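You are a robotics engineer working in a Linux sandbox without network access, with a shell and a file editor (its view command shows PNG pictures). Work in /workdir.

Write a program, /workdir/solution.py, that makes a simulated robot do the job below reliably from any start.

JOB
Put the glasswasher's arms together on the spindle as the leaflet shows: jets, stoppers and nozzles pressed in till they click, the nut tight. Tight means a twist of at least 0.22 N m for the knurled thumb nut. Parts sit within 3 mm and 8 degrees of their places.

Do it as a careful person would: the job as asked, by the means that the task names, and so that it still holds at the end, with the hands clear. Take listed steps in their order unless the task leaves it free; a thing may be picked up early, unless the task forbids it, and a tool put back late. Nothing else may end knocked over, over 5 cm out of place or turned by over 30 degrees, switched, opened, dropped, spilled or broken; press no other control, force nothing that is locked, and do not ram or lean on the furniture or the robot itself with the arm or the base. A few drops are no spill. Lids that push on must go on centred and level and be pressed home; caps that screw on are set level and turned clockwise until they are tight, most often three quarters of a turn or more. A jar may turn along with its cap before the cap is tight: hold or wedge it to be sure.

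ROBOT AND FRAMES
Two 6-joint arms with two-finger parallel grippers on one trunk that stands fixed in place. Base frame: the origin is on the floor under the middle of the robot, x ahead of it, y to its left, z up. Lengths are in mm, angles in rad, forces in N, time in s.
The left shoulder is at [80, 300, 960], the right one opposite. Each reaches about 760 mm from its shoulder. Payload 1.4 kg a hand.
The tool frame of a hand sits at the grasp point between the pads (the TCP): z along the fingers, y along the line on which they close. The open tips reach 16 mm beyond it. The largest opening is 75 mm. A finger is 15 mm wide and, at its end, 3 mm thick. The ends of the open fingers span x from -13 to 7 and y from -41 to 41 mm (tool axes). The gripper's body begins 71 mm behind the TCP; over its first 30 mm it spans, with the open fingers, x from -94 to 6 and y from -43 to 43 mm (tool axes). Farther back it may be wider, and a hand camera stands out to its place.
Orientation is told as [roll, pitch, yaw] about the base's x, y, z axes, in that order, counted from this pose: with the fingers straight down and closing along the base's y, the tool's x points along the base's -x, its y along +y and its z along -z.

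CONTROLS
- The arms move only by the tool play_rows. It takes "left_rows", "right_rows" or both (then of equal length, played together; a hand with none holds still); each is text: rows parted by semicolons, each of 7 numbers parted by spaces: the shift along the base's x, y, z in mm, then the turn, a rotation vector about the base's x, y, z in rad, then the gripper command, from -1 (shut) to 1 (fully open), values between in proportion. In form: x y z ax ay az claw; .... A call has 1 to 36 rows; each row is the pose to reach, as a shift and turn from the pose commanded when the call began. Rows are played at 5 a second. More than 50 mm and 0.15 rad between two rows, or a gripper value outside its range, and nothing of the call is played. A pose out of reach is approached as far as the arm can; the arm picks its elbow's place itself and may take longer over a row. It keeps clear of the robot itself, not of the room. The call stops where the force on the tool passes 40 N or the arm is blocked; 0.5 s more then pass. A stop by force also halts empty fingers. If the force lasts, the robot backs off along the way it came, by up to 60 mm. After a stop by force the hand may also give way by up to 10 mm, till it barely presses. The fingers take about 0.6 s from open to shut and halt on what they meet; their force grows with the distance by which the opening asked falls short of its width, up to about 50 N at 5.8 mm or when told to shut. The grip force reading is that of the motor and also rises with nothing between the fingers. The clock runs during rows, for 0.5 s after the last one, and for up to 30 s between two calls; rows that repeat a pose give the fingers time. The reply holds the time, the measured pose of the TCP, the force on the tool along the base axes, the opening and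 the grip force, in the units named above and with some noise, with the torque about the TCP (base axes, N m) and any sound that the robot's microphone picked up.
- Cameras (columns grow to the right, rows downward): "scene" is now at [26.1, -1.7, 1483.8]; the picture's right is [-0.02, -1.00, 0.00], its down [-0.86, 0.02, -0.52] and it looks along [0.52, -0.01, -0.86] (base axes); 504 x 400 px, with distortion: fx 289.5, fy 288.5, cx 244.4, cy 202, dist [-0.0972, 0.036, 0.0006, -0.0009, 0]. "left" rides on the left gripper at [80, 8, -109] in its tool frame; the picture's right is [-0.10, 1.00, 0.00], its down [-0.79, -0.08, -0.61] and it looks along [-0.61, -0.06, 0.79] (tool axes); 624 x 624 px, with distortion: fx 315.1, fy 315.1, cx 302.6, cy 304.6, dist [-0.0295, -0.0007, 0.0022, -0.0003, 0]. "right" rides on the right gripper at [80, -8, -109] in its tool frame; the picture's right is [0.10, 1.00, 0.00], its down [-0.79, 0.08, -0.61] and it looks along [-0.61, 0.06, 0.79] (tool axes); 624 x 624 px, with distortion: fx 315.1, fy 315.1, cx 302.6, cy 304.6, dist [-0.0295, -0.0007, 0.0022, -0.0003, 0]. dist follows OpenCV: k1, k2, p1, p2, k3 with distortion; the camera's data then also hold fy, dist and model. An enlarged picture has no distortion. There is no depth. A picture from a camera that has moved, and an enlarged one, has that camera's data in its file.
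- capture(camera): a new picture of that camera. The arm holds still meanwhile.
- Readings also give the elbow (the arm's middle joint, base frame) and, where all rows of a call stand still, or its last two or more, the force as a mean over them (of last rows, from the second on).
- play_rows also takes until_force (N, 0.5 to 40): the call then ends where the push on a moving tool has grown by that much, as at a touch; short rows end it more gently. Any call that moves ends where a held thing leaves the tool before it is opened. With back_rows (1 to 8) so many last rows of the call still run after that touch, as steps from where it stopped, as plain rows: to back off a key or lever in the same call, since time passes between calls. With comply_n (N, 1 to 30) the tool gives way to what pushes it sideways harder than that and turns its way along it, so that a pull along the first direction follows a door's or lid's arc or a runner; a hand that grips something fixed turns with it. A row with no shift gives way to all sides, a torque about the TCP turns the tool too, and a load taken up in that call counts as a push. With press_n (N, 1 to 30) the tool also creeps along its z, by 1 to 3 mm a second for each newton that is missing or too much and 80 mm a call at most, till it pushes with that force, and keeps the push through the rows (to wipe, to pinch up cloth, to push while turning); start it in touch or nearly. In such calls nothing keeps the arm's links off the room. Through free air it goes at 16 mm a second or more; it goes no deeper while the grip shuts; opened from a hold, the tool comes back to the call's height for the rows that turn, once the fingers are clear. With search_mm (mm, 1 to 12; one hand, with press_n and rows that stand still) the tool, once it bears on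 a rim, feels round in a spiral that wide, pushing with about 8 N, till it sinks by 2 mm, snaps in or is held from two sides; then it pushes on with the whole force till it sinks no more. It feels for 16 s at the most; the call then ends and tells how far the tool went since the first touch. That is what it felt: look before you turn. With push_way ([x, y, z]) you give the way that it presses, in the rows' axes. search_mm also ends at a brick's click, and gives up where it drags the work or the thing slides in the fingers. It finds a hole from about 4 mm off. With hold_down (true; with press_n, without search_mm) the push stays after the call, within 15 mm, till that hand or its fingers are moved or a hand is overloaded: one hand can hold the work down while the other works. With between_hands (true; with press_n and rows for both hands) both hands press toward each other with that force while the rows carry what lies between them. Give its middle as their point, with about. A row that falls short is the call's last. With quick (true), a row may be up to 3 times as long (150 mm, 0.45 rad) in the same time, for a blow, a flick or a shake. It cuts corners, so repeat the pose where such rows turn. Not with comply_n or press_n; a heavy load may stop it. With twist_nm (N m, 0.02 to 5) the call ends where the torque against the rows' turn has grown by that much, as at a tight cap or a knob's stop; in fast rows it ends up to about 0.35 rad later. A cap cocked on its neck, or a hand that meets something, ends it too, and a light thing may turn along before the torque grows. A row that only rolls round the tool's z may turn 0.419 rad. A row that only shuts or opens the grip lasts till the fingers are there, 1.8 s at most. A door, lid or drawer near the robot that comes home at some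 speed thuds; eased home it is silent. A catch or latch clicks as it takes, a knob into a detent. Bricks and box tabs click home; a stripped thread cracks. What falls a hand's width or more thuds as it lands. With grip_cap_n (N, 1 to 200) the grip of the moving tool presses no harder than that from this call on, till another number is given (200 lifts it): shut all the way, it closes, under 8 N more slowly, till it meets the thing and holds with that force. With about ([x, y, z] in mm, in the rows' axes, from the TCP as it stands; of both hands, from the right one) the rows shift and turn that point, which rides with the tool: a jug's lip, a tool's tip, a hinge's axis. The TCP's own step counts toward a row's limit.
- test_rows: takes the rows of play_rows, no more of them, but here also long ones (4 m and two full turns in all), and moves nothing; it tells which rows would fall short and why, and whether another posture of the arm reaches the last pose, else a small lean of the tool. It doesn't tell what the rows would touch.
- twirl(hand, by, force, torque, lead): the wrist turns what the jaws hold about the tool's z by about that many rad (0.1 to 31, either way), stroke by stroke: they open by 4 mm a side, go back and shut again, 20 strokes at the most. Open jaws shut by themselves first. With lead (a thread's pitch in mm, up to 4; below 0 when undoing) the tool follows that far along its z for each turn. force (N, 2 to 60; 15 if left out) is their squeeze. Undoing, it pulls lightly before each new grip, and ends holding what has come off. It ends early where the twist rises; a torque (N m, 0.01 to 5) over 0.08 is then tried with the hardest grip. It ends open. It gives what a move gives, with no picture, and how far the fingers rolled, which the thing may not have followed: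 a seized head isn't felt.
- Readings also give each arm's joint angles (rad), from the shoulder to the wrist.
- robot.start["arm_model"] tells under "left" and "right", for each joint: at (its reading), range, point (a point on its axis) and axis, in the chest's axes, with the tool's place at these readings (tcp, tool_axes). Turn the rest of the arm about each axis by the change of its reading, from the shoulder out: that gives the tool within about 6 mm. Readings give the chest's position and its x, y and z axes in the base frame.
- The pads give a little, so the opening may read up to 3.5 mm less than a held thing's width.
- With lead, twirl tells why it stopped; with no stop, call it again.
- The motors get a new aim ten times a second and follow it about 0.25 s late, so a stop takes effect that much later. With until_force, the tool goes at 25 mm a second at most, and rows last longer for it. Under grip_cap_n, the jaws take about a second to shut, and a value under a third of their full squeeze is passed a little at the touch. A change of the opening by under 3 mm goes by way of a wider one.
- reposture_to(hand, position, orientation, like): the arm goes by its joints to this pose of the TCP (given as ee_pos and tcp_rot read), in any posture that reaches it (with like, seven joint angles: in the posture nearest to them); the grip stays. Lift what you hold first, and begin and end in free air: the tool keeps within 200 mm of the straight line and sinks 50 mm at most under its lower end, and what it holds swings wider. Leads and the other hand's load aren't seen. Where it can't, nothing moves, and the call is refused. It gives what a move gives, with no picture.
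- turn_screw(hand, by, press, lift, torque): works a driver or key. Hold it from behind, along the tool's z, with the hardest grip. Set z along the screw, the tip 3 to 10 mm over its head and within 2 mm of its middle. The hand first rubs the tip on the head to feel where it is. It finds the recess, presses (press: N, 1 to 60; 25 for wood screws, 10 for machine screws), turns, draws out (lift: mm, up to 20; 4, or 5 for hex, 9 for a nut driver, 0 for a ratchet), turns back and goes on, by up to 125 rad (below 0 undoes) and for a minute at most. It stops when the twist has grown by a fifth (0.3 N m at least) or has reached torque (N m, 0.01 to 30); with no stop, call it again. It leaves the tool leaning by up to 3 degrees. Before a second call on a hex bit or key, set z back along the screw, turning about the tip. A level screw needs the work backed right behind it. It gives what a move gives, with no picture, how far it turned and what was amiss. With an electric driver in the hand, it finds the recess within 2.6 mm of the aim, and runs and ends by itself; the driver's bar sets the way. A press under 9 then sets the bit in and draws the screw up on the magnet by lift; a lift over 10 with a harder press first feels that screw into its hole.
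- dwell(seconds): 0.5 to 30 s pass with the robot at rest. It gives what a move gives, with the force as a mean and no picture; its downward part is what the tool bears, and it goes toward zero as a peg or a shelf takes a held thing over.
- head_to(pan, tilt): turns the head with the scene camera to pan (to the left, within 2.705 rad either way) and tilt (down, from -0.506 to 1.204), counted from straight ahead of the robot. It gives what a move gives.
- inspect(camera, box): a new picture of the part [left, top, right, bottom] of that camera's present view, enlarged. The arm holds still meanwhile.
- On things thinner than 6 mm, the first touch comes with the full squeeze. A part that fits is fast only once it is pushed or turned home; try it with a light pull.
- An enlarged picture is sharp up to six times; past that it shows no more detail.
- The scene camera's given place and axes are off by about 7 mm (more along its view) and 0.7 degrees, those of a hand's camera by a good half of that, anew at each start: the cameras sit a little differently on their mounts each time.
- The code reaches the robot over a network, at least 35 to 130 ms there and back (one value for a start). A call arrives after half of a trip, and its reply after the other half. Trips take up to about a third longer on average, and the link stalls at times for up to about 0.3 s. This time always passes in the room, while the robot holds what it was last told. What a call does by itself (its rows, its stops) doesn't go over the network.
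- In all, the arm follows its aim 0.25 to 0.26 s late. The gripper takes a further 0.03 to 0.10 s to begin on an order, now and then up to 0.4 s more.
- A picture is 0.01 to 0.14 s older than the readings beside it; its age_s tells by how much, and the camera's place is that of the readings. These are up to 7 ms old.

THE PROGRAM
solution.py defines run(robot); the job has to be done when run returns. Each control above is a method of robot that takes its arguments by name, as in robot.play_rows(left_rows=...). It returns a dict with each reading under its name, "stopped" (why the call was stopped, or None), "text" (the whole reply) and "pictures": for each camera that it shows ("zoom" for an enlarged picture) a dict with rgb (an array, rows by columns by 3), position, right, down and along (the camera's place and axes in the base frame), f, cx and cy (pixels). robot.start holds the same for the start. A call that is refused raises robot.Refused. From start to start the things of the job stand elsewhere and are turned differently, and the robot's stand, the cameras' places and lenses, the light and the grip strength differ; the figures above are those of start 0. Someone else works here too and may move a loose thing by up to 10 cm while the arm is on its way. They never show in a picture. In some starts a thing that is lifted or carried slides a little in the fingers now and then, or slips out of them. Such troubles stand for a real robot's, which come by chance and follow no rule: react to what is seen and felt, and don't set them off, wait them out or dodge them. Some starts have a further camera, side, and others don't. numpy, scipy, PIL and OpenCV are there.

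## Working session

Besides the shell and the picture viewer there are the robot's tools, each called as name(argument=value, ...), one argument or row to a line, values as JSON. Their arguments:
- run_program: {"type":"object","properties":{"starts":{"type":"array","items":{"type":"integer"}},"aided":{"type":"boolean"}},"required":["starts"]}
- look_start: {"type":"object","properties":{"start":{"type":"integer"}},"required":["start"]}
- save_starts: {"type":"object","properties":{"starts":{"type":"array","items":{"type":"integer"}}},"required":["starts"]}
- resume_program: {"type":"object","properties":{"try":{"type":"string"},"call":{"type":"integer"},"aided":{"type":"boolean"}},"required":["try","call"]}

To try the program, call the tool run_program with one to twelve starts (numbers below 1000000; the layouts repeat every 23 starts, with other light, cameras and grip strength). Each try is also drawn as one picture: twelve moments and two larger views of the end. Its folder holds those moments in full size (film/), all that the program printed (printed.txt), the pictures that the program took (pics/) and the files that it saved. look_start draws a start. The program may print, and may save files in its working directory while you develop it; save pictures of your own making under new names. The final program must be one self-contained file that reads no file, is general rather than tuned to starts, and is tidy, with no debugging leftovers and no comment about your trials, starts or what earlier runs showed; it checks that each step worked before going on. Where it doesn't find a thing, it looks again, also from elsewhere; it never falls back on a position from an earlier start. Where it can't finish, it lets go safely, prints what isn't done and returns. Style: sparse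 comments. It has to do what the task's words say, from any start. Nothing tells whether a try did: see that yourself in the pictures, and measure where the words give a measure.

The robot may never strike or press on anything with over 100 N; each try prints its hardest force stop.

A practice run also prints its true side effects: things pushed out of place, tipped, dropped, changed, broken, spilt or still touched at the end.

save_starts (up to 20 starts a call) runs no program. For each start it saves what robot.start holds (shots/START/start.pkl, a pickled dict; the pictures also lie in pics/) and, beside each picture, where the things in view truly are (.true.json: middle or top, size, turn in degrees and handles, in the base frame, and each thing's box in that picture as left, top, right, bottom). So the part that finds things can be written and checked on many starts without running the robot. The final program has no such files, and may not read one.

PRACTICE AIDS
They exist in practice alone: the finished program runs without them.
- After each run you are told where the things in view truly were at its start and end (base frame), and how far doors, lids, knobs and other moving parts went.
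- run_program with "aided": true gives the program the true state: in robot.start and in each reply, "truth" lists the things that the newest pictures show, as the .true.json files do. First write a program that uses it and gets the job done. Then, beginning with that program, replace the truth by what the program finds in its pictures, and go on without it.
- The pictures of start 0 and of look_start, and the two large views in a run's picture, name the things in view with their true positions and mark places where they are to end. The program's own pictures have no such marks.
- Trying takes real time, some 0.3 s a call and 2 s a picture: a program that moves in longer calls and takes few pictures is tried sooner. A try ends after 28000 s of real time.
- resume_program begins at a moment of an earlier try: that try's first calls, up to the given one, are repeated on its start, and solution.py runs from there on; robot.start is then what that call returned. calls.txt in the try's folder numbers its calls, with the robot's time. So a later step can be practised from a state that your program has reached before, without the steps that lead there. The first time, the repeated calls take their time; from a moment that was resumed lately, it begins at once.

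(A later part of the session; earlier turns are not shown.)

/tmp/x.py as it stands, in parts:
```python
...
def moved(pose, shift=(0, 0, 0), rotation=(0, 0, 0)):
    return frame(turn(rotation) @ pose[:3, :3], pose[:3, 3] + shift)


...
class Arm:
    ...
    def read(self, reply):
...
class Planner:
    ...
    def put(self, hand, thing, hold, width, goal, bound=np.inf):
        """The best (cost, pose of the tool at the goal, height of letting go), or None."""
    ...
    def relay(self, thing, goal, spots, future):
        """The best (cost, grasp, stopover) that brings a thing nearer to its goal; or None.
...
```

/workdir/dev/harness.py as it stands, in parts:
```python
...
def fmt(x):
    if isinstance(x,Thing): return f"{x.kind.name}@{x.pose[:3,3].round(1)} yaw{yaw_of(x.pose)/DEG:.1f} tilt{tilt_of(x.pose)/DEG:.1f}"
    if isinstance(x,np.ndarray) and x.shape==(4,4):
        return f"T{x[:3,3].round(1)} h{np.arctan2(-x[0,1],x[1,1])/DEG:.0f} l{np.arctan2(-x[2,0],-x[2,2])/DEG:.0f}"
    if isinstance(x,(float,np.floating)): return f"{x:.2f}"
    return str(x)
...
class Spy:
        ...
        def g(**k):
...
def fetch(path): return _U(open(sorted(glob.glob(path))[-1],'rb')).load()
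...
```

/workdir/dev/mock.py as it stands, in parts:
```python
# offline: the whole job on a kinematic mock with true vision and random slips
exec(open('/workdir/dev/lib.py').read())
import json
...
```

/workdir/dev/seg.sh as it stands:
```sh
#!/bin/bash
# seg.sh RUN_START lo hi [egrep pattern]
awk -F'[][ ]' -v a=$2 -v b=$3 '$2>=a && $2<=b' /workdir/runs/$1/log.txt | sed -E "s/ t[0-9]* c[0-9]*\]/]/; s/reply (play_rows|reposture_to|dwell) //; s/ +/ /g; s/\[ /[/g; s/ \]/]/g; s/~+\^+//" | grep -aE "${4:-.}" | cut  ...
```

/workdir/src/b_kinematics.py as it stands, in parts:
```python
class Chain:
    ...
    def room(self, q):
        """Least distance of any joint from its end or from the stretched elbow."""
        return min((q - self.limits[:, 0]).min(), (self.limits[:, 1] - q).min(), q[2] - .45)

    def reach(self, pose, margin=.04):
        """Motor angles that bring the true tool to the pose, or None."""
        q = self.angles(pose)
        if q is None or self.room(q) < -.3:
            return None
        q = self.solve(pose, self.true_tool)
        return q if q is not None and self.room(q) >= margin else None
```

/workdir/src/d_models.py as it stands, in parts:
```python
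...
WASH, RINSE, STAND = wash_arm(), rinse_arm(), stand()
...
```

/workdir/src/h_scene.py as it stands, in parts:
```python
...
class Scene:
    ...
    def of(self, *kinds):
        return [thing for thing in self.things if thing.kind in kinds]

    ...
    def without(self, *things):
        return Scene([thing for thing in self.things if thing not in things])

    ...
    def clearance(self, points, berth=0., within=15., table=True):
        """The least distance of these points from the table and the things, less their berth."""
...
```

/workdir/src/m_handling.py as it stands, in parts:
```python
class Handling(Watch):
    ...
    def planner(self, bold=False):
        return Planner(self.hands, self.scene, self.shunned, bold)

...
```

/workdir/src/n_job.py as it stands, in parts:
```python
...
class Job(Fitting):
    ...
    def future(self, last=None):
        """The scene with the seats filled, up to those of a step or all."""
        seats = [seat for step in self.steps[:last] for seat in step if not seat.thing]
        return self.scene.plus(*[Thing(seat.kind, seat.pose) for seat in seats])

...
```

```bash
cd /workdir && W=150 dev/seg.sh 045_start227 193 195 'hold'; W=170 dev/seg.sh 045_start227 214 226 | grep -v line_up; grep -ah "measure rinse arm.* 823.5\]" runs/04[0345]_start*/log.txt | sed -E 's/.*tilt[0-9.]+ //; s/ .*//' | sort | tr '\n' ' '; grep -n "def reach" -A22 src/b_kinematics.py | cut -d- -f2-; grep -n "def room" -A4 src/b_kinematics.py | cut -d- -f2-; ls runs/045_start227/keep | tr '\n' ' '; cat > /tmp/t.py <<'E'
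exec(open('/workdir/dev/lib.py').read())
for n in (185,249):
    job=fetch(f'runs/045_start227/keep/{n:04d}_step.pkl'); t=job.scene.of(WASH)[0]; pl=job.planner()
    plan=pl.relay(t,job.steps[1][0].goal,job.spots,job.future()); g=plan[1]; h=g.hand
    c,tool,drop=pl.put(h,t,g.hold,g.width,plan[2]); q=h.chain.reach(tool)
    print(h.side,fmt(g.tool),g.site,fmt(tool),q,h.chain.room(q),h.clearance(job.scene.without(t),tool,g.width+5,q),h.clearance(job.scene.without(t),tool,g.width-2), h.chain.reach(moved(tool,-30*tool[:3,2]),-.5))
print(h.chain.__dict__.keys())
E
python3 /tmp/t.py
```

```text
[195] hold wash arm 0.87 [0.56 0.69 -0.94] [-0.04 0.02 -0.44]
[215] hold wash arm 0.98 [0.5 0.81 -0.94] [0.07 0.05 -0.25]
[215] carry T[430. 135.1 769.] h-155 l0 drop 0.00
[218] hold wash arm 0.67 [0.8 -1.75 0.48] [0.19 -0.15 0.49]
[219] lower 8.00 [0.1 0.64 5.1] [0.25 0.59 0.23] F [-0.71 -0.56 0.87]
[220] lower -1.50 [0. 0.13 -2.91] [0.16 0.13 0.15] F [-0.05 1.06 0.9]
[221] lower -5.00 [1.48 -0.1 -3.74] [0.1 -0.47 0.12] F [-0.44 0.58 2.01]
[223] !! trouble Trouble('out of reach') 
[223] !! recover Trouble out of reach
[226] relay wash arm@[371.5 100.9 764.5] yaw-154.9 tilt109.8 None None
[226] !! trouble Missing(<<run_path>.Thing object at 0x7f73e63cb000>) 
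[226] !! recover Missing wash arm@[371.5 100.9 764.5] yaw-154.9 tilt109.8
0.31 0.32 0.35 0.36 0.37 0.37 0.38 0.38 0.39 0.40 0.40 0.55 0.57 0.57 0.58 0.59 0.62 0.63 0.63 0.63 0.63 0.63 0.64 0.64 0.64 0.64 0.64 0.64 0.67 0.68 0.68 0.68 0.68 0.68 0.68 0.69 0.69 0.69 0.70 0.71 0.71 0.71 0.72 0.73 0.73 0.73 0.73 0.74 0.74 0.74 0.75 0.75 0.75 0.76 0.76 0.78 0.79 130:    def reach(self, pose, margin=.04):
        """Motor angles that bring the true tool to the pose, or None."""
        q = self.angles(pose)
        if q is None or self.room(q) < -.3:
            return None
        q = self.solve(pose, self.true_tool)
        return q if q is not None and self.room(q) >= margin else None
126:    def room(self, q):
        """Least distance of any joint from its end or from the stretched elbow."""
        return min((q - self.limits[:, 0]).min(), (self.limits[:, 1] - q).min(), q[2] - .45)

    def reach(self, pose, margin=.04):
0056_step.pkl 0056_survey.pkl 0084_step.pkl 0085_step.pkl 0103_step.pkl 0126_step.pkl 0143_step.pkl 0161_step.pkl 0185_review.pkl 0185_step.pkl 0195_step.pkl 0205_step.pkl 0223_step.pkl 0226_step.pkl 0249_review.pkl 0249_step.pkl 0263_step.pkl 0273_step.pkl 0283_step.pkl 0293_step.pkl 0312_step.pkl 0333_review.pkl 0333_step.pkl 0354_review.pkl 0354_step.pkl 0375_end.pkl 0375_review.pkl left T[500.3 186.8 771.9] h-30 l-0 [-66.   -0.    6.5] T[429.3 134.5 769.9] h-155 l0 [ 0.17  0.91  2.58 -1.38  0.69 -1.99] 0.07045449403117243 0.6151583390444784 3.9040825117951043 [ 0.07  0.84  2.65 -1.31  0.61 -2.08]
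right T[332.6  34.6 771.2] h27 l-0 [-66.    0.    6.5] T[307.  132.6 769.9] h-0 l0 [ 0.76  1.03  1.96 -0.92  0.79  1.15] 0.6138706787356425 0.6121914587792161 3.9011156315299558 [ 0.7   0.96  2.07 -0.93  0.74  1.12]
dict_keys(['at', 'limits', 'points', 'axes', 'tool', 'shoulder', 'errors', 'grip'])
```

```bash
cd /workdir; ls; wc -l src/*.py; cat build.sh; cat dev/build_log.sh dev/build_stress.sh
```

```text
__pycache__
build.sh
dev
old
pics
runs
shots
solution.py
src
start0
   186 src/a_geometry.py
   136 src/b_kinematics.py
    76 src/c_shapes.py
   109 src/d_models.py
   211 src/e_edges.py
   170 src/f_calibration.py
   209 src/g_arm.py
    94 src/h_scene.py
   224 src/i_finding.py
   158 src/j_hand.py
   444 src/k_plans.py
   133 src/l_watch.py
   285 src/m_handling.py
   488 src/n_job.py
  2923 total
#!/bin/bash
# builds the final single file; output path as $1
cat /workdir/src/*.py | grep -v '#dev$' > ${1:-/workdir/solution.py}
#!/bin/bash
# self-contained file with the logging harness inlined; $1 = minutes
cd /workdir
{ cat src/*.py; echo "import glob,pickle,sys,os,time"; echo "np.set_printoptions(precision=2,suppress=True,linewidth=200)"
  sed -n '/^def flip/,/^def gam/p' dev/lib.py; cat dev/harness.py; echo "def run(robot): dev_run(robot,minutes=${1:-130},troubles=30)"; } > solution.py
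#!/bin/bash
cd /workdir; dev/build_log.sh; { echo "SALT=$2; MINUTES=$1"; cat dev/stress.py; } >> solution.py
```

```bash
cd /workdir; cat src/m_handling.py
```

```text
class Handling(Watch):
    """Picks things up and puts them down."""

    def __init__(self, robot):
        super().__init__(robot)
        self.shunned = []  # poses of the tool at grasps that have come to nothing
        self.alarms = []  # where a close-up has missed a part; if it is found there again, it is just hard to see
        self.origin = None  # where the held thing was taken from

    def planner(self, bold=False):
        return Planner(self.hands, self.scene, self.shunned, bold)

    def close_up(self, hand, kind, point):
        return hand.zoom(point, kind.radius + 14 if kind.round else 70)

    def sight(self, picture, thing, point):
        """A close-up of a point of a thing, with all that may hide it there."""
        held = [(hand.held.kind.solids, hand.pose @ hand.hold) for hand in self.hands if hand.held not in (None, thing)]
        picture = copy(picture)
        picture.blocked = covered(picture, held, int(picture.f / 220))
        ray, radius = np.linspace(picture.eye, point, 60), 35 if thing.kind.round else 100
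        near = [other for other in self.scene.without(thing, self.active.held).things
                if other.distance(ray, radius + 1).min() < radius]
        return picture, [(gripper(picture.opening)[:-2], picture.tool)] + [(o.kind.solids, o.pose) for o in near]

    def reconsider(self, view, thing, pose, share):
        """The best fit of a loose thing in a close-up: this one, or else one farther off or another way up."""
        kind = thing.kind
        guesses = [(thing.pose, slack(kind, thing.pose, 5) * (1, 1, 1, 1, 1, 2))]
        if kind.stem:
            guesses.insert(0, (flipped(kind, thing.pose), slack(kind, flipped(kind, thing.pose), 1.2)))
        for start, spread in guesses:
            if share < (.7 if kind.round else .55):
                other = close_fit(view, kind.solids, start, spread, kind.centre)
                note("  other", share, other[1])  #dev
                if other[1] > max(share + .1, .55):
                    pose, share = other
        if kind.round and share < (.45 if thing.upright else .78):
            for start in rests(kind, apply(pose, kind.centre) if share > .45 else thing.middle, self.scene):
                other = close_fit(view, kind.solids, start, slack(kind, start, 3), kind.centre)
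                if other[1] > max(share + (.05 if start[2, 2] > .7 else .1), .65):
                    note("  rest", share, other[1], Thing(kind, other[0]))  #dev
                    pose, share = other
        return face_checked(view[0], pose) if kind is NUT and share > .55 else pose, share

    def measure(self, hand, thing, point):
        """Looks closely at a thing; tells whether it is still about where it was, or None if it is hidden."""
        kind = thing.kind
        view = self.sight(self.close_up(hand, kind, point), thing, point)
        shown = len(outline(view[0], kind.solids, thing.pose, view[1])[0])
        if shown < 35:
            note("measure", thing, "hidden")  #dev
            show("hidden", view[0], (kind.solids, thing.pose))  #dev
            return None
        pose, share = close_fit(view, kind.solids, thing.pose, slack(kind, thing.pose, 1.2), kind.centre)
        if shown > 80 and not thing.fitted:
            pose, share = self.reconsider(view, thing, pose, share)
        if kind.round:
            there = share > .55 or share > .3 and kind is not NUT and filling([view], kind, pose) > .4
        else:
            there = share > .4
        note("measure", thing, share, gap(pose, thing.pose)[:3], gap(pose, thing.pose)[3:] / DEG, there, shown)  #dev
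        show("measure", view[0], (kind.solids, pose), text=f"{share:.2f}")  #dev
        if there:
            thing.pose = pose
        return bool(there)

    def measure_hold(self, hand, picture=None):
        """Finds how the held thing sits in the fingers; tells whether it has slid or swivelled."""
        thing, kind = hand.held, hand.held.kind
        picture = picture or self.close_up(hand, kind, apply(hand.pose, hand.pinch))
        tool, pinch = picture.tool, apply(inverse(hand.hold), hand.pinch)
        expected, view = tool @ hand.hold, self.sight(picture, thing, apply(tool, hand.pinch))
        across = unit(np.cross(tool[:3, 1], UP))
        axes = np.kron(np.eye(2), np.c_[across, tool[:3, 1], np.cross(across, tool[:3, 1])])
        pose, share = close_fit(view, kind.solids, expected, axes * vec(.8, .4, 1.6, .02, .08, .02), pinch, 2.)
        if share < .62:
            spread = axes * vec(2, .4, 3, .2 if kind.round else .03, .15, .08)
            wider = close_fit(view, kind.solids, expected, spread, pinch, 2.)
            note("  wider", share, wider[1])  #dev
            if wider[1] > share + .08:
                pose, share = wider
        change = gap(pose @ frame(position=pinch), expected @ frame(position=pinch))
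        note("hold", kind.name, share, change[:3], change[3:] / DEG)  #dev
        show("hold", picture, (kind.solids, pose), text=f"{share:.2f}")  #dev
        if share < .3:
            return False
        hand.take(thing, inverse(tool) @ pose, hand.pinch, hand.width)
        return norm(change[:3]) > 3 or norm(change[3:]) > 4 * DEG

    def look_at(self, thing, skip=0):
        """Takes a hand to where its camera has a clear view of a thing; further such places differ in heading."""
        others, options, headings = self.scene.without(thing), [], []
        for hand, heading, lean, back in product(self.hands, HEADINGS, vec(0, 20, 35, 48) * DEG, (0, 50, 90)):
            tool = frame(tool_axes(heading, lean), thing.middle + turn(heading * UP) @ [-back, 0, 60])
            if (awkward := posture_cost(hand, tool)) is not None:
                options.append((awkward + (hand is not self.active) + back / 200, hand, heading, tool))
        for _, hand, heading, tool in sorted(options, key=lambda option: option[0]):
            q = hand.chain.reach(tool)
            if (q is None or any(abs(wrap(heading - other)) < .6 for other in headings)
                    or hand.clearance(self.scene, tool, 75, q) < 8 or hidden(hand, others, tool, thing.middle)):
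                continue
            headings.append(heading)
            if len(headings) > skip:
                self.take_turn(hand)
                if hand.opening < 70 and hand.chain.reach(moved(tool, 40 * UP)) is not None:
                    hand.travel(self.scene, moved(tool, 40 * UP))
                hand.set_opening(75)
                hand.travel(self.scene, tool)
                return hand
        return None

    def shows_there(self, thing, within):
        """Whether a look from here, or else from two other sides, shows a thing that near its pose."""
        pose = thing.pose
        for skip in (None, 0, 1):
            hand = self.active if skip is None else self.look_at(thing, skip)
            if hand and self.measure(hand, thing, thing.middle) and norm(gap(thing.pose, pose)[:3]) < within:
                return True
            thing.pose = pose
        return False

    def grip(self, grasp):
        hand, thing = grasp.hand, grasp.thing
        note("grip", hand.side, thing, grasp.tool, "open", grasp.opening, "lift", grasp.lift, grasp.cramped)  #dev
        self.take_turn(hand)
        hand.set_opening(grasp.opening)
        hand.travel(self.scene, moved(grasp.tool, grasp.lift))
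        thing.pose, hand.width, site = grasp.pose, grasp.width, apply(grasp.tool, grasp.pinch)
        self.shunned.append(grasp.tool)
        if self.measure(hand, thing, site) is False and all(norm(thing.middle - place) > 4 for place in self.alarms):
            self.alarms.append(thing.middle)
            raise Missing(thing)
        tool = grasp.updated(7)
        if norm(gap(tool, grasp.tool)[:3]) > 1.5:  # the play of the joints may have misled the camera
            hand.settle_at(moved(tool, .85 * grasp.lift), grasp.pinch, 1.5, 2)
            self.measure(hand, thing, site)
            tool = grasp.updated(5)
        for share in (.8, .6, .4, .2, 0) if grasp.cramped else (.55, .2, 0):
            stage = moved(tool, share * grasp.lift)
            hand.nudge(stage, grasp.pinch, 8.)
            miss = hand.settle_at(stage, grasp.pinch, 1.8, int(grasp.cramped))
            note("  stage", share, miss)  #dev
            if max(norm(miss[:2]), miss[2]) > 8:
                raise Trouble("the fingers meet something")
        miss = hand.settle_at(tool, grasp.pinch, 1.3)
        note("  at grasp", miss, gap(hand.pose, tool)[3:] / DEG)  #dev
        self.measure(hand, thing, site)
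        if norm(miss) > 3.5 or norm(apply(thing.pose, grasp.site) - apply(tool, grasp.pinch)) > 4:
            raise Trouble("it is not amid the pads")
        hand.set_opening(0)
        note("  closed", hand.opening, hand.reply[hand.side + "_finger_force"], "width", grasp.width)  #dev
        if not grasp.width - 4.5 < hand.opening < grasp.width + 2:
            raise Missing(thing)
        hand.take(thing, squeezed(inverse(hand.pose) @ thing.pose, grasp.site), grasp.pinch, grasp.width)
        self.origin = Goal(thing.kind, [thing.pose], drop=10.)

    def pick(self, grasp):
        self.grip(grasp)
        hand = grasp.hand
        hand.weight, start, heard = grasp.thing.kind.weight, hand.pose, len(hand.clicks)
        hand.follow(hand.line(moved(start, 4 * UP)) + hand.line(moved(start, grasp.lift), moved(start, 4 * UP)), 12.)
        del hand.clicks[heard:]  # a plug that is drawn out of a socket may pop
        self.measure_hold(hand)
        return hand

    def carry(self, hand, goal):
        """Brings the held thing over its goal; tells the pose it is to have there and how high it is let go."""
        for _ in range(3):
            plans = (self.planner(bold).put(hand, hand.held, hand.hold, hand.width, goal) for bold in (False, True))
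            if (plan := next(filter(None, plans), None)) is None:
                break
            _, tool, drop = plan
            pose = tool @ hand.hold
            note("carry", tool, "drop", drop)  #dev
            hand.travel(self.scene, moved(tool, goal.rise * UP))
            if not self.measure_hold(hand):
                return pose, drop
        raise Trouble("no way to put it down")

    def lower(self, hand, pose, height, step=4., **options):
        """Takes the held thing to a height over a pose; tells how far above that it stays."""
        tool = moved(pose @ inverse(hand.hold), height * UP)
        if hand.follow(hand.line(tool)[:-1] + [hand.near_angles(tool, hand.spot)], step, **options):
            raise Trouble("stopped on the way")
        note("  lower", height, hand.foot - pose[:3, 3], gap(hand.pose @ hand.hold, pose)[3:] / DEG, "F", hand.force)  #dev
        return hand.foot[2] - pose[2, 3] - height

    def let_go(self, hand, play, rise, rests=True, retreat=0.):
        if rests and hand.weight:
            hand.weight = 0.
            hand.relax()
        hand.release()
        hand.set_opening(hand.width + 2 * play)
        if retreat:
            hand.glide(moved(hand.pose, -retreat * hand.pose[:3, 2]), 6.)
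        hand.rise(rise)

    def set_down(self, hand, goal):
        thing = hand.held
        pose, drop = self.carry(hand, goal)
        self.lower(hand, pose, drop + 8, 8.)
        for depth in (1.5, 5):
            if self.lower(hand, pose, drop - depth, free=False) > depth - 1 and not drop:
                break
        self.let_go(hand, goal.play, goal.rise - drop, not drop, goal.retreat)
        thing.pose = goal.poses[0] if thing.kind.round else pose
        if goal.retreat or self.measure(hand, thing, apply(pose @ inverse(hand.hold), hand.pinch)) is False:
            raise Missing(thing)

    def put_away(self, hand):
        """Sets the held thing down on a free spot, or else back where it was."""
        planner, thing = self.planner(), hand.held
        goals = [*islice(planner.stopovers(thing, self.spots), 20), self.origin,
                 *islice(planner.stopovers(thing, self.spots, "lying"), 30 * thing.kind.round)]
        for goal in goals:
            if planner.put(hand, thing, hand.hold, hand.width, goal):
                return self.set_down(hand, goal)
        self.drop_gently(hand)

    def drop_gently(self, hand):
        """Lets go just over a free spot, however the thing is held."""
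        thing, others = hand.held, self.scene.without(hand.held)
        axes = [level((0, 0, 0), yaw) @ frame(hand.pose[:3, :3]) for yaw in sorted(HEADINGS, key=abs)]
        for goal, tool in product(islice(self.planner().stopovers(thing, self.spots), 12), axes):
            points = apply(tool @ hand.hold, thing.kind.skin)
            tool = moved(tool, goal.poses[0][:3, 3] - np.r_[points.mean(0)[:2], points[:, 2].min() - 3])
            tool = moved(tool, max(3 - hand.clearance(Scene([]), tool, hand.width + 14), 0) * UP)
            if (q := hand.chain.reach(tool)) is not None and hand.room_at(others, q) > 1.5:
                hand.travel(self.scene, tool)
                self.let_go(hand, 7, 30, False)
                raise Missing(thing)
        raise Trouble("nowhere to put it down")

    def tow(self, grasp, changes):
        hand, thing = grasp.hand, grasp.thing
        self.grip(grasp)
        start, before = hand.pose, thing.pose
        hand.follow([hand.line(change @ start, change @ start)[-1] for change in changes], 12., free=False)
        after = hand.pose @ hand.hold
        self.let_go(hand, 7, 40)
        thing.pose = level(np.r_[after[:2, 3], before[2, 3]], yaw_of(after))
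        if not self.shows_there(thing, 5):
            raise Missing(thing)

    def poise(self, hand, pose, mouth):
        """Comes down to just over a pose's mouth, along the way in which the shoulder swings."""
        slant = hand.swing(pose[:3, 3] + mouth * UP)[:, 1]
        for height in (14, 7):
            self.lower(hand, moved(pose, height * (slant / slant[2] - UP)), mouth + height, 6.)

    def touch(self, thing, hand, tool, tip):
        """Sets the shut fingertips on a part's top; tells the tool's pose there."""
        self.take_turn(hand)
        hand.set_opening(0)
        hand.travel(self.scene, moved(tool, 20 * UP))
        hand.hold, hand.spot, hand.clicks = frame(position=tip), tip, []
        self.poise(hand, tool @ hand.hold, 0.)
        if self.measure(hand, thing, thing.middle) is False:
            raise Missing(thing)
        hand.line_up(tip, thing.top, .8)
        hand.swing_by(tip, thing.top[2] - 2 - hand.foot[2], free=False)
        note("  touched", hand.foot - thing.top, hand.force)  #dev
        return moved(tool, thing.top - apply(tool, tip))

    def rake(self, thing):
        """Sweeps a small part that cannot be gripped out of its nook, if there is a way, and has it sought anew."""
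        planner = self.planner()
        if plan := thing.kind.round and not planner.move([thing], None) and planner.rake(thing):
            start, end, hand, hand.spot = plan
            note("rake", hand.side, thing, start, end)  #dev
            self.take_turn(hand)
            hand.set_opening(0)
            hand.hold = frame(position=hand.spot)
            hand.travel(self.scene, moved(start, 25 * UP))
            for height in (14, 6, 0):
                hand.settle_at(moved(start, height * UP), hand.spot, 1.3, 3)
            note("  rake from", hand.foot - apply(start, hand.spot), hand.force)  #dev
            hand.glide(end, 4., free=False)
            note("  raked", hand.foot - apply(end, hand.spot), hand.force)  #dev
            hand.relax()
            hand.rise(20)
            raise Missing(thing)
```

```bash
cd /workdir; cat src/n_job.py
```

```text
class Seat:
    """A place in the assembly. A plug's host is the arm that it goes into."""

    def __init__(self, kind, pose, host=STAND):
        self.kind, self.pose, self.host = kind, pose, host
        self.thing, self.clicked, self.done = None, False, False
        rise = SPINDLE_TOP + 19 - pose[2, 3] + TABLE if host is STAND else 30.
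        poses = [pose] if kind.round else [pose, pose @ level((0, 0, 0), np.pi)]
        self.goal = Insertion(kind, poses, rise, 30. * (host is STAND and kind is not NUT))

    def receive(self, thing, pose):
        self.thing, self.clicked, thing.fitted, thing.pose = thing, False, True, pose


def leaflet_steps(stand):
    """The seats of each step, in the leaflet's order."""
    def stacked(kind, height, yaw=0):
        return [Seat(kind, stand @ level(height * UP, yaw * DEG))]

    def plugs(kind, arm, first):
        return [Seat(kind, arm[0].pose @ level((x, 0, z - kind.stem)), arm[0].kind)
                for x, z in arm[0].kind.sockets[first:first + kind.count]]

    wash, rinse = stacked(WASH, 31.5, 90), stacked(RINSE, 83.5)
    return [stacked(BUSH, 19.5), wash, plugs(BLUE, wash, 0) + plugs(YELLOW, wash, 4), plugs(STOPPER, wash, 6),
            stacked(SLEEVE, 53.5), rinse, stacked(BUSH, 101.5), stacked(NUT, 113.5), plugs(NOZZLE, rinse, 0)]


class Fitting(Handling):
    """Threads rings and arms on the spindle, presses plugs in and screws the nut down."""

    PITCH = 1.5
    THREAD_START = 9.5  # how far over its seat the nut meets the thread
    LEAD = 1.2  # a held plug or nut lies that much farther from the camera than it looks
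    TRIALS = [(0, 0), (0, 0), (-1.2, 0), (1.2, 0), (-2.4, 0), (2.4, 0), (0, 1), (0, -1)]  # aims: forth and aside

    def aim(self, hand, host, solids, point):
        """Looks at the held thing and a point of its host together.

        Tells how far off this camera sees that point, and whether the thing has moved in the fingers.
        """
        kind = hand.held.kind
        top = apply(hand.pose @ hand.hold, kind.height * UP)
        picture = hand.zoom((point + top) / 2, norm(top - point) / 2 + 12 if kind.round else 70)
        slid = self.measure_hold(hand, picture)
        seen, share = close_fit(self.sight(picture, host, point), solids, host.pose, vec(1, 1, .7, .002, .002, .004),
                                apply(inverse(host.pose), point), 4. if host.kind is STAND else 1.5)
        shift = apply(seen @ inverse(host.pose), point) - point
        note("aim", share, shift)  #dev
        show("aim", picture, (solids, seen), (kind.solids, picture.tool @ hand.hold), text=f"{share:.2f}")  #dev
        return shift * (share > .3), slid

    def twist(self, hand, pose, angle, force):
        """Turns the held thing from a pose about the upright, bearing down, as far as there is room; tells that angle."""
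        others, path, turned = self.scene.without(hand.held), [], 0.
        for part in np.linspace(0, angle, int(abs(angle) / .15) + 2)[1:]:
            tool = moved(pose, rotation=part * UP) @ inverse(hand.hold)
            q = hand.chain.reach(tool, 0.)
            if q is None or hand.clearance(others, tool, hand.opening, q) < .5:
                break
            path, turned = path + [q], part
        if path:
            hand.follow(path, 45., free=False, push=force)
        note("  twist", turned / DEG, hand.foot - pose[:3, 3], "F", hand.force)  #dev
        return turned

    def entries(self, hand, seat):
        """Gets the held thing's foot past the mouth of its seat, and anew if asked again.

        Yields the seat's pose as the hand finds it, and the height of letting go.
        """
        kind, host = seat.kind, self.scene.of(seat.host)[0]
        pose, drop = self.carry(hand, seat.goal)
        if kind.stem:
            ring = copy(min(host.kind.solids, key=lambda solid: norm(apply(host.pose, solid.centre) - pose[:3, 3])))
            ring.colour = ""
            mouth, solids = kind.stem, [ring]
        else:
            mouth, solids = apply(host.pose, SPINDLE_TOP * UP)[2] - pose[2, 3], STAND.solids[3:5]
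        point, shift = pose[:3, 3] + mouth * UP, np.zeros(3)
        ahead, snug = unit(np.cross(hand.pose[:3, 1], UP)), kind.stem > 0 or kind is NUT
        for number, (forth, aside) in enumerate(self.TRIALS):
            self.poise(hand, moved(pose, shift), mouth)
            shift, slid = self.aim(hand, host, solids, point)
            if slid:
                continue
            trial = forth * ahead + aside * np.cross(UP, ahead)
            shift += trial * (1 if kind.stem else 2) - self.LEAD * ahead * snug
            truth(self, hand, seat, shift)  #dev
            target = point + shift + .4 * hand.inward(point)  # the wrist yields outward at a touch
            sunk, turned = moved(pose, target - point + (mouth - 5) * UP), 0.
            hand.line_up(hand.spot, target - UP, .8 if snug else 1.2)
            hand.swing_by(hand.spot, target[2] - 6 - hand.foot[2], free=False)
            note("  swung", forth, aside, hand.foot - point - shift, "F", hand.force)  #dev
            for means in ("nudge", "push", "twist", None):
                if hand.clicked or target[2] - hand.foot[2] > (1.4 - .4 * number if kind.stem and not means else 3.5):
                    note("  entered", kind.name, hand.side, hand.pose, forth, aside, means, hand.foot - point - shift)  #dev
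                    yield moved(pose, shift, turned * UP), drop
                    break
                if means == "twist" and kind.round:
                    turned = self.twist(hand, sunk, -30 * DEG, 3.)
                elif means:
                    hand.push(sunk @ inverse(hand.hold), (5 if means == "nudge" else 14) / hand.give())
                    note("  pushed", means, hand.foot - point - shift, "F", hand.force)  #dev
            self.aim(hand, host, solids, point)  #dev
            hand.relax()
            hand.rise(max(target[2] + 7 - hand.foot[2], 5))
        raise Trouble("it does not go in")

    def thread_on(self, hand, seat):
        """Lowers a ring or an arm's hub down the spindle."""
        thing = hand.held
        pose, drop = next(self.entries(hand, seat))
        if hand.foot[2] > pose[2, 3] + drop + 25:
            self.lower(hand, pose, drop + 15, 10., free=False)
        for swivel in vec(-1, 1, -2, 2, 0) * (10 if seat.kind.round else 1.5) * DEG:
            if self.lower(hand, pose, drop - 2, free=False) < 4.5:
                break
            if not swivel:
                raise Trouble("it does not go down")
            if not self.measure_hold(hand):
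                self.twist(hand, moved(pose, (hand.foot[2] - pose[2, 3] - 3) * UP), swivel, 2.)
        self.let_go(hand, seat.goal.play, seat.goal.rise - drop - 8, not drop)
        seat.receive(thing, seat.pose)

    def push_till_click(self, hand, tool):
        for force in (5, 9, 14):
            if not hand.clicked:
                hand.push(tool, force)
                note("  push", force, hand.foot - apply(tool, hand.spot), hand.force)  #dev

    def plug_in(self, hand, seat):
        thing = hand.held
        for pose, _ in self.entries(hand, seat):
            self.push_till_click(hand, pose @ inverse(hand.hold))
            if hand.clicked or hand.foot[2] < pose[2, 3] + .5:
                break
        hand.relax()
        place = np.r_[hand.foot[:2], seat.pose[2, 3]]
        self.let_go(hand, seat.goal.play, seat.goal.rise)
        seat.receive(thing, level(place))
        seat.clicked = hand.clicked

    def protrusion(self, hand, seat):
        """How far a close-up shows a plug above its seat, measured against its arm; None if it shows too little."""
        kind, host, point = seat.kind, self.scene.of(seat.host)[0], apply(seat.pose, seat.kind.stem * UP)
        picture = hand.zoom(point, 34)
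        seen, arm_share = close_fit(self.sight(picture, host, point), host.kind.solids, host.pose,
                                    vec(1, 1, .7, .002, .002, .004), apply(inverse(host.pose), point))
        home, view = seen @ inverse(host.pose) @ seat.pose, self.sight(picture, seat.thing, point)
        fits = [fit_pose([view], kind.solids, moved(home, height * UP), vec(.2, .2, 1, .01, .01, .001), (1.5, .8, .6),
                         kind.centre) for height in (0, 2)]
        pose, share, _ = max(fits, key=lambda fit: fit[1])
        note("protrusion", kind.name, arm_share, share, gap(pose, home)[:3], "clicked", seat.clicked)  #dev
        show("proud", picture, (host.kind.solids, seen), (kind.solids, pose), text=f"{gap(pose, home)[2]:.2f}")  #dev
        truth(self, hand, seat)  #dev
        return gap(pose, home)[2] if min(arm_share, share) > .4 else None

    def press_on(self, seat):
        """Presses on a plug's top with the shut fingertips."""
        hand, tool, tip = self.planner().press(seat.thing)
        note("press on", hand.side, tool)  #dev
        self.push_till_click(hand, moved(self.touch(seat.thing, hand, tool, tip), -1.5 * UP))
        hand.relax()
        hand.rise(25)
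        seat.clicked = hand.clicked if hand.clicks else seat.clicked

    def secure(self, seat):
        """Presses on a plug until it has clicked and does not stand proud. A silent one must look home after two presses."""
        for presses in range(4):
            height = self.protrusion(self.active, seat)
            if seat.clicked:
                home = presses or height is None or height < 1.4
            else:
                home = presses > 1 and height is not None and height < 1
            if home:
                seat.thing.pose, seat.done = seat.pose, True
                return
            if presses < 3:
                self.press_on(seat)
        seat.thing.fitted, seat.thing = False, None
        raise Trouble("it does not click")

    def start_nut(self, hand, seat):
        thing = hand.held
        pose, _ = next(self.entries(hand, seat))
        pose = moved(pose, self.THREAD_START * UP)
        hand.push(pose @ inverse(hand.hold), 3.)
        turned = self.twist(hand, pose, -60 * DEG, 3.)
        self.measure_hold(hand)
        if hand.foot[2] < pose[2, 3] - 5:
            raise Trouble("the nut does not take the thread")
        hand.weight = 0.
        hand.relax()
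        self.let_go(hand, 8, 0)
        seat.receive(thing, moved(seat.pose, (self.THREAD_START + turned / 2 / np.pi * self.PITCH) * UP))

    def nut_tool(self, foot, heading, lean):
        axes = tool_axes(heading, lean)
        return frame(axes, foot + 14 * UP - axes @ pad_point(lean, 8))

    def plan_strokes(self, seat):
        """The hand, lean, and first and last heading of the longest clockwise stroke, and a heading to come down at."""
        others, best = self.scene.without(seat.thing), (0,)
        feet = [seat.pose[:3, 3] + height * UP for height in (0, self.THREAD_START, 35)]
        for hand, lean in product(self.hands, vec(0, 12, 22, 30, 36, 42) * DEG):
            run = []
            for heading in np.arange(200, -201, -5) * DEG:
                tools = [self.nut_tool(foot, heading, lean) for foot in feet]
                low, high, above = (hand.chain.reach(tool, .06) for tool in tools)
                if low is None or high is None or high[2] < .62 or hand.clearance(others, tools[0], 56, low) < 3:
                    run = []
                    continue
                run = (run if run and np.abs(low - run[-1][1]).max() < .3 else [])[-34:] + [(heading, low, above)]
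                inlets = [(q[2], inlet) for inlet, _, q in run if q is not None]
                merit = len(run) + 2 * (hand is self.active) - lean
                if inlets and merit > best[0]:
                    best = merit, hand, lean, run[0][0], heading, max(inlets)[1]
        if best[0] < 5:
            raise Trouble("no room to turn the nut")
        return best[1:]

    def circle_nut(self, hand, foot, lean, start, end):
        """Takes the open fingers round the nut from one heading to another."""
        headings = np.linspace(start, end, int(abs(end - start) / .2) + 2)[1:]
        hand.follow([hand.line(*[self.nut_tool(foot, heading, lean)] * 2)[-1] for heading in headings])

    def stroke(self, hand, axis, span, careful):
        """Turns the gripped nut clockwise; tells by how much, and whether its twist has risen to tight."""
        start, turned, torques = hand.pose, 0., []
        for end in -np.linspace(0, span, int(span / (12 * DEG)) + 2 if careful else 2)[1:]:
            tools = [level(axis + angle / 2 / np.pi * self.PITCH * UP, angle) @ level(-axis) @ start
                     for angle in np.linspace(turned, end, int((turned - end) / .14) + 2)[1:]]
            path = [q for q in (hand.chain.reach(tool, -.03) for tool in tools) if q is not None]
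            if not path or hand.follow(path, 45., free=False, push=2.):
                break
            turned = end
            torques.append(hand.torque[2])
            note("  stroke", end / DEG, "T", hand.torque, "F", hand.force, hand.opening)  #dev
            if torques[-1] > .48:
                return -turned, True
        return -turned, False

    def tighten(self, seat):
        nut, base = seat.thing, seat.pose[:3, 3]
        hand, lean, first, last, inlet = self.plan_strokes(seat)
        note("strokes", hand.side, lean / DEG, first / DEG, last / DEG, inlet / DEG)  #dev
        if hand is not self.active or hand.opening < 2 * NUT.radius + 8 or norm(hand.pose[:3, 3] - nut.middle) > 20:
            self.active.rise(30)
        self.take_turn(hand)
        hand.set_opening(56)
        height, pinch, hand.width, total = nut.pose[2, 3] - base[2], pad_point(lean, 8), 2 * NUT.radius, 0.
        hand.travel(self.scene.without(nut) if norm(hand.pose[:3, 3] - nut.middle) < 20 else self.scene,
                    self.nut_tool(base + 35 * UP, inlet, lean))
        hand.settle_at(self.nut_tool(base + height * UP, inlet, lean), pinch, 2.5)
        heading = inlet
        while not seat.done and total < 14 * 2 * np.pi:
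            self.circle_nut(hand, base + height * UP, lean, heading, first)
            hand.settle_at(self.nut_tool(base + height * UP, first, lean), pinch, 2.5)
            nut.pose = moved(seat.pose, height * UP)
            if self.measure(hand, nut, nut.middle) is False:
                raise Missing(nut)
            height = np.clip(height + .4 * (nut.pose[2, 3] - base[2] - height), 0, self.THREAD_START + 3)
            hand.set_opening(0)
            if not hand.width - 4.5 < hand.opening < hand.width + 2:
                raise Trouble("the nut is not between the fingers")
            turned, tight = self.stroke(hand, base, first - last, height < 3.4 + (first - last) / 2 / np.pi * self.PITCH)
            height, total = max(height - turned / 2 / np.pi * self.PITCH, 0), total + max(turned, .5)
            note("stroke done", turned / DEG, "height", height, "turns", total / 2 / np.pi, tight)  #dev
            hand.relax()
            hand.set_opening(56)
            heading, seat.done = first - turned, tight and height < 3
        self.circle_nut(hand, base + height * UP, lean, heading, inlet)
        hand.rise(30)
        if not seat.done:
            raise Hopeless("the nut does not get tight")
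        nut.pose = seat.pose


class Job(Fitting):
    def __init__(self, robot):
        super().__init__(robot)
        self.steps, self.deadlocks = [], 0
        self.setbacks = (Trouble, robot.Refused, np.linalg.LinAlgError)

    @property
    def seats(self):
        return [seat for step in self.steps for seat in step]

    @property
    def due(self):
        """The number of the first step that is not done."""
        return next((k for k, step in enumerate(self.steps) if not all(seat.done for seat in step)), None)

    def future(self, last=None):
        """The scene with the seats filled, up to those of a step or all."""
        seats = [seat for step in self.steps[:last] for seat in step if not seat.thing]
        return self.scene.plus(*[Thing(seat.kind, seat.pose) for seat in seats])

    def shift(self, thing, goal=None, bold=False):
        """Moves a thing to where it is in nobody's way and can go on to its goal; tells whether there was a way."""
        plan = self.planner(bold).relay(thing, goal, self.spots, self.future())
        note("relay", thing, plan and plan[2].poses[0], plan and plan[0])  #dev
        if plan:
            self.set_down(self.pick(plan[1]), plan[2])
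        return bool(plan)

    def dislodge(self, thing, goal=None):
        """Gets a part out of a tight spot with a crooked grip, or else by raking; tells whether there was a way."""
        return self.shift(thing, goal, bold=True) or self.rake(thing)

    def rearrange(self, things, goal):
        """Makes a move possible that is not: by a stopover, by towing, or by clearing its way."""
        for thing in sorted(things, key=lambda thing: not thing.upright):
            if self.shift(thing, goal):
                return
            if not thing.kind.round and (plan := self.planner().tow(thing, goal)):
                return self.tow(*plan)
        if any(self.shift(other) for other in self.planner().blockers(things, goal)[:4]):
            return
        if not any(self.dislodge(thing, goal) for thing in things if thing.kind.round or self.deadlocks):
            self.deadlocks, self.shunned = self.deadlocks + 1, []
            if self.deadlocks > 4:
                raise Hopeless(f"{things[0].kind.name}: no way to get at it")
            raise Missing(things[self.deadlocks % len(things)])

    def clear_way(self, arm, number):
        """Moves one part that this arm would cover or strike; tells whether there was one."""
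        later = next((k for k, step in enumerate(self.steps) if k > number and not step[0].kind.round), None)
        future = self.future(later).without(*self.scene.loose(arm.kind))
        ghost = Thing(arm.kind, arm.pose)
        for thing in self.scene.without(*self.scene.of(arm.kind)).loose():
            points = apply(thing.pose, thing.kind.skin)
            nearness = ghost.distance(np.c_[points[:, :2], np.full(len(points), ghost.middle[2])], 150.).min()
            if nearness > 140:
                continue
            trapped = ghost.distance(points).min() < 4 or Planner(self.hands, future).move([thing], None) is None
            if trapped and (self.shift(thing) or self.dislodge(thing)):
                return True
        return False

    def finish(self, seat):
        """Sees to a thing that is at its seat but not yet known to be home."""
        thing = seat.thing
        if seat.kind is NUT:
            return self.tighten(seat)
        if seat.kind.stem:
            if norm(self.active.pose[:3, 3] - thing.middle) > 70:
                self.look_at(thing)
            return self.secure(seat)
        if not self.shows_there(thing, 3):
            raise Missing(thing)
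        thing.pose, seat.done = seat.pose, True

    def advance(self, number):
        """Does the next thing that a step needs."""
        seats = [seat for seat in self.steps[number] if not seat.done]
        for seat in seats:
            if seat.thing:
                return self.finish(seat)
        if not any(self.scene.loose(seat.kind) for seat in seats):
            if any(self.finds_filled(seat) for seat in seats):
                return
            self.search(lambda: any(self.scene.loose(seat.kind) for seat in seats))
        seats = [seat for seat in seats if self.scene.loose(seat.kind)]
        if not seats:
            raise Hopeless("a part is not to be found")
        if not seats[0].kind.round and self.clear_way(seats[0], number):
            return
        planner = self.planner()
        for seat in seats:
            things = self.scene.loose(seat.kind)
            stuck = [thing for thing in things if norm(thing.pose[:3, 3] - seat.pose[:3, 3]) < 12]
            if plan := planner.move(stuck or things, seat.goal):
                note("== fit", seat.kind.name, seat.pose[:3, 3], plan[0])  #dev
                hand = self.pick(plan[1])
                if seat.kind.stem:
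                    self.plug_in(hand, seat)
                elif seat.kind is NUT:
                    self.start_nut(hand, seat)
                else:
                    self.thread_on(hand, seat)
                return self.shunned.clear()
        self.rearrange(self.scene.loose(seats[0].kind), seats[0].goal)

    def withdraw(self):
        """Takes the hand up out of the work, opening it first if it is empty. What is fast on the spindle is let go."""
        hand = self.active
        hand.relax()
        if not hand.held and hand.opening < hand.width + 6:
            hand.set_opening(hand.width + 7)
        threaded = norm((hand.foot - self.stand.middle)[:2]) < 25
        height = TABLE + SPINDLE_TOP + 25 if threaded else self.scene.ground(hand.foot[None] * [1, 1, 0])[0] + 60
        hand.rise(max(height - hand.foot[2], 20 * (hand.foot[2] < TABLE + SPINDLE_TOP)))
        if threaded and (thing := hand.held) and hand.foot[2] < height - 14:
            hand.relax()
            self.let_go(hand, 7, 30, False)
            raise Missing(thing)

    def finds_filled(self, seat):
        """Looks whether a lost part is at its seat after all."""
        for height in (self.THREAD_START, self.THREAD_START / 2, 0) if seat.kind is NUT else (0,):
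            probe = Thing(seat.kind, moved(seat.pose, height * UP))
            probe.fitted = True
            if self.shows_there(probe, 5):
                self.scene.things.append(probe)
                seat.receive(probe, probe.pose)
                return True
        return False

    def recover(self, trouble):
        note("!! recover", type(trouble).__name__, *trouble.args)  #dev
        if not isinstance(trouble, Missing):
            self.withdraw()
            return self.put_away(self.active) if self.active.held else None
        thing = trouble.args[0]
        place = thing.middle
        self.scene.things = self.scene.without(thing).things
        for seat in self.seats:
            seat.thing = None if seat.thing is thing else seat.thing
        self.withdraw()
        seats = [seat for seat in self.steps[self.due] if seat.kind is thing.kind and not seat.thing
                 and norm((seat.pose[:3, 3] - place)[:2]) < (12 if seat.kind.stem else 80)]
        if not any(self.finds_filled(seat) for seat in seats):
            self.search(lambda: thing.kind not in self.scene.lacking(), np.r_[place[:2], TABLE + 10])

    def heed_pops(self):
        """If a plug was heard to pop out that had not just snapped in, all plugs are to be checked again."""
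        if any(min(accumulate(hand.clicks), default=0) < 0 for hand in self.hands):
            note("!! stray pop")  #dev
            for seat in self.seats:
                seat.clicked, seat.done = False, seat.done and not seat.kind.stem
        for hand in self.hands:
            hand.clicks = []

    def assemble(self):
        if not self.steps:
            self.survey()
            stand = self.stand
            stand.pose = level(np.r_[apply(stand.pose, 40 * UP)[:2], TABLE], yaw_of(stand.pose))
            self.steps = leaflet_steps(stand.pose)
        tries, trouble = [16 + 5 * len(step) for step in self.steps], None
        while self.due is not None:
            tries[self.due] -= 1
            if tries[self.due] < 0:
                raise Hopeless(f"{self.steps[self.due][0].kind.name}: too many tries")
            try:
                keep("step", self)  #dev
                if trouble:
                    self.recover(trouble)
                else:
                    self.advance(self.due)
                trouble = None
            except self.setbacks as error:
                note("!! trouble", repr(error), traceback.format_exc().splitlines()[-4].strip())  #dev
                trouble = error
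            self.heed_pops()

    def stand_back(self):
        """Puts down what is still held and takes both hands out of the way."""
        for _ in range(3):
            try:
                if self.active.held:
                    self.withdraw()
                    self.put_away(self.active)
                for hand in (self.active, *self.hands):
                    self.park(hand)
                return
            except self.setbacks:
                if not self.active.held:
                    self.active.set_opening(75)
                self.active.rise(60)


def run(robot):
    job = Job(robot)
    try:
        job.assemble()
    except (Hopeless, *job.setbacks) as reason:
        print("Stopped:", reason)
    job.stand_back()
    left = [seat.kind.name for seat in job.seats if not seat.done]
    if left or not job.steps:
        print("Not fitted:", ", ".join(left) or "any part")
    else:
        print("All parts are fitted and the nut is tight.")
```

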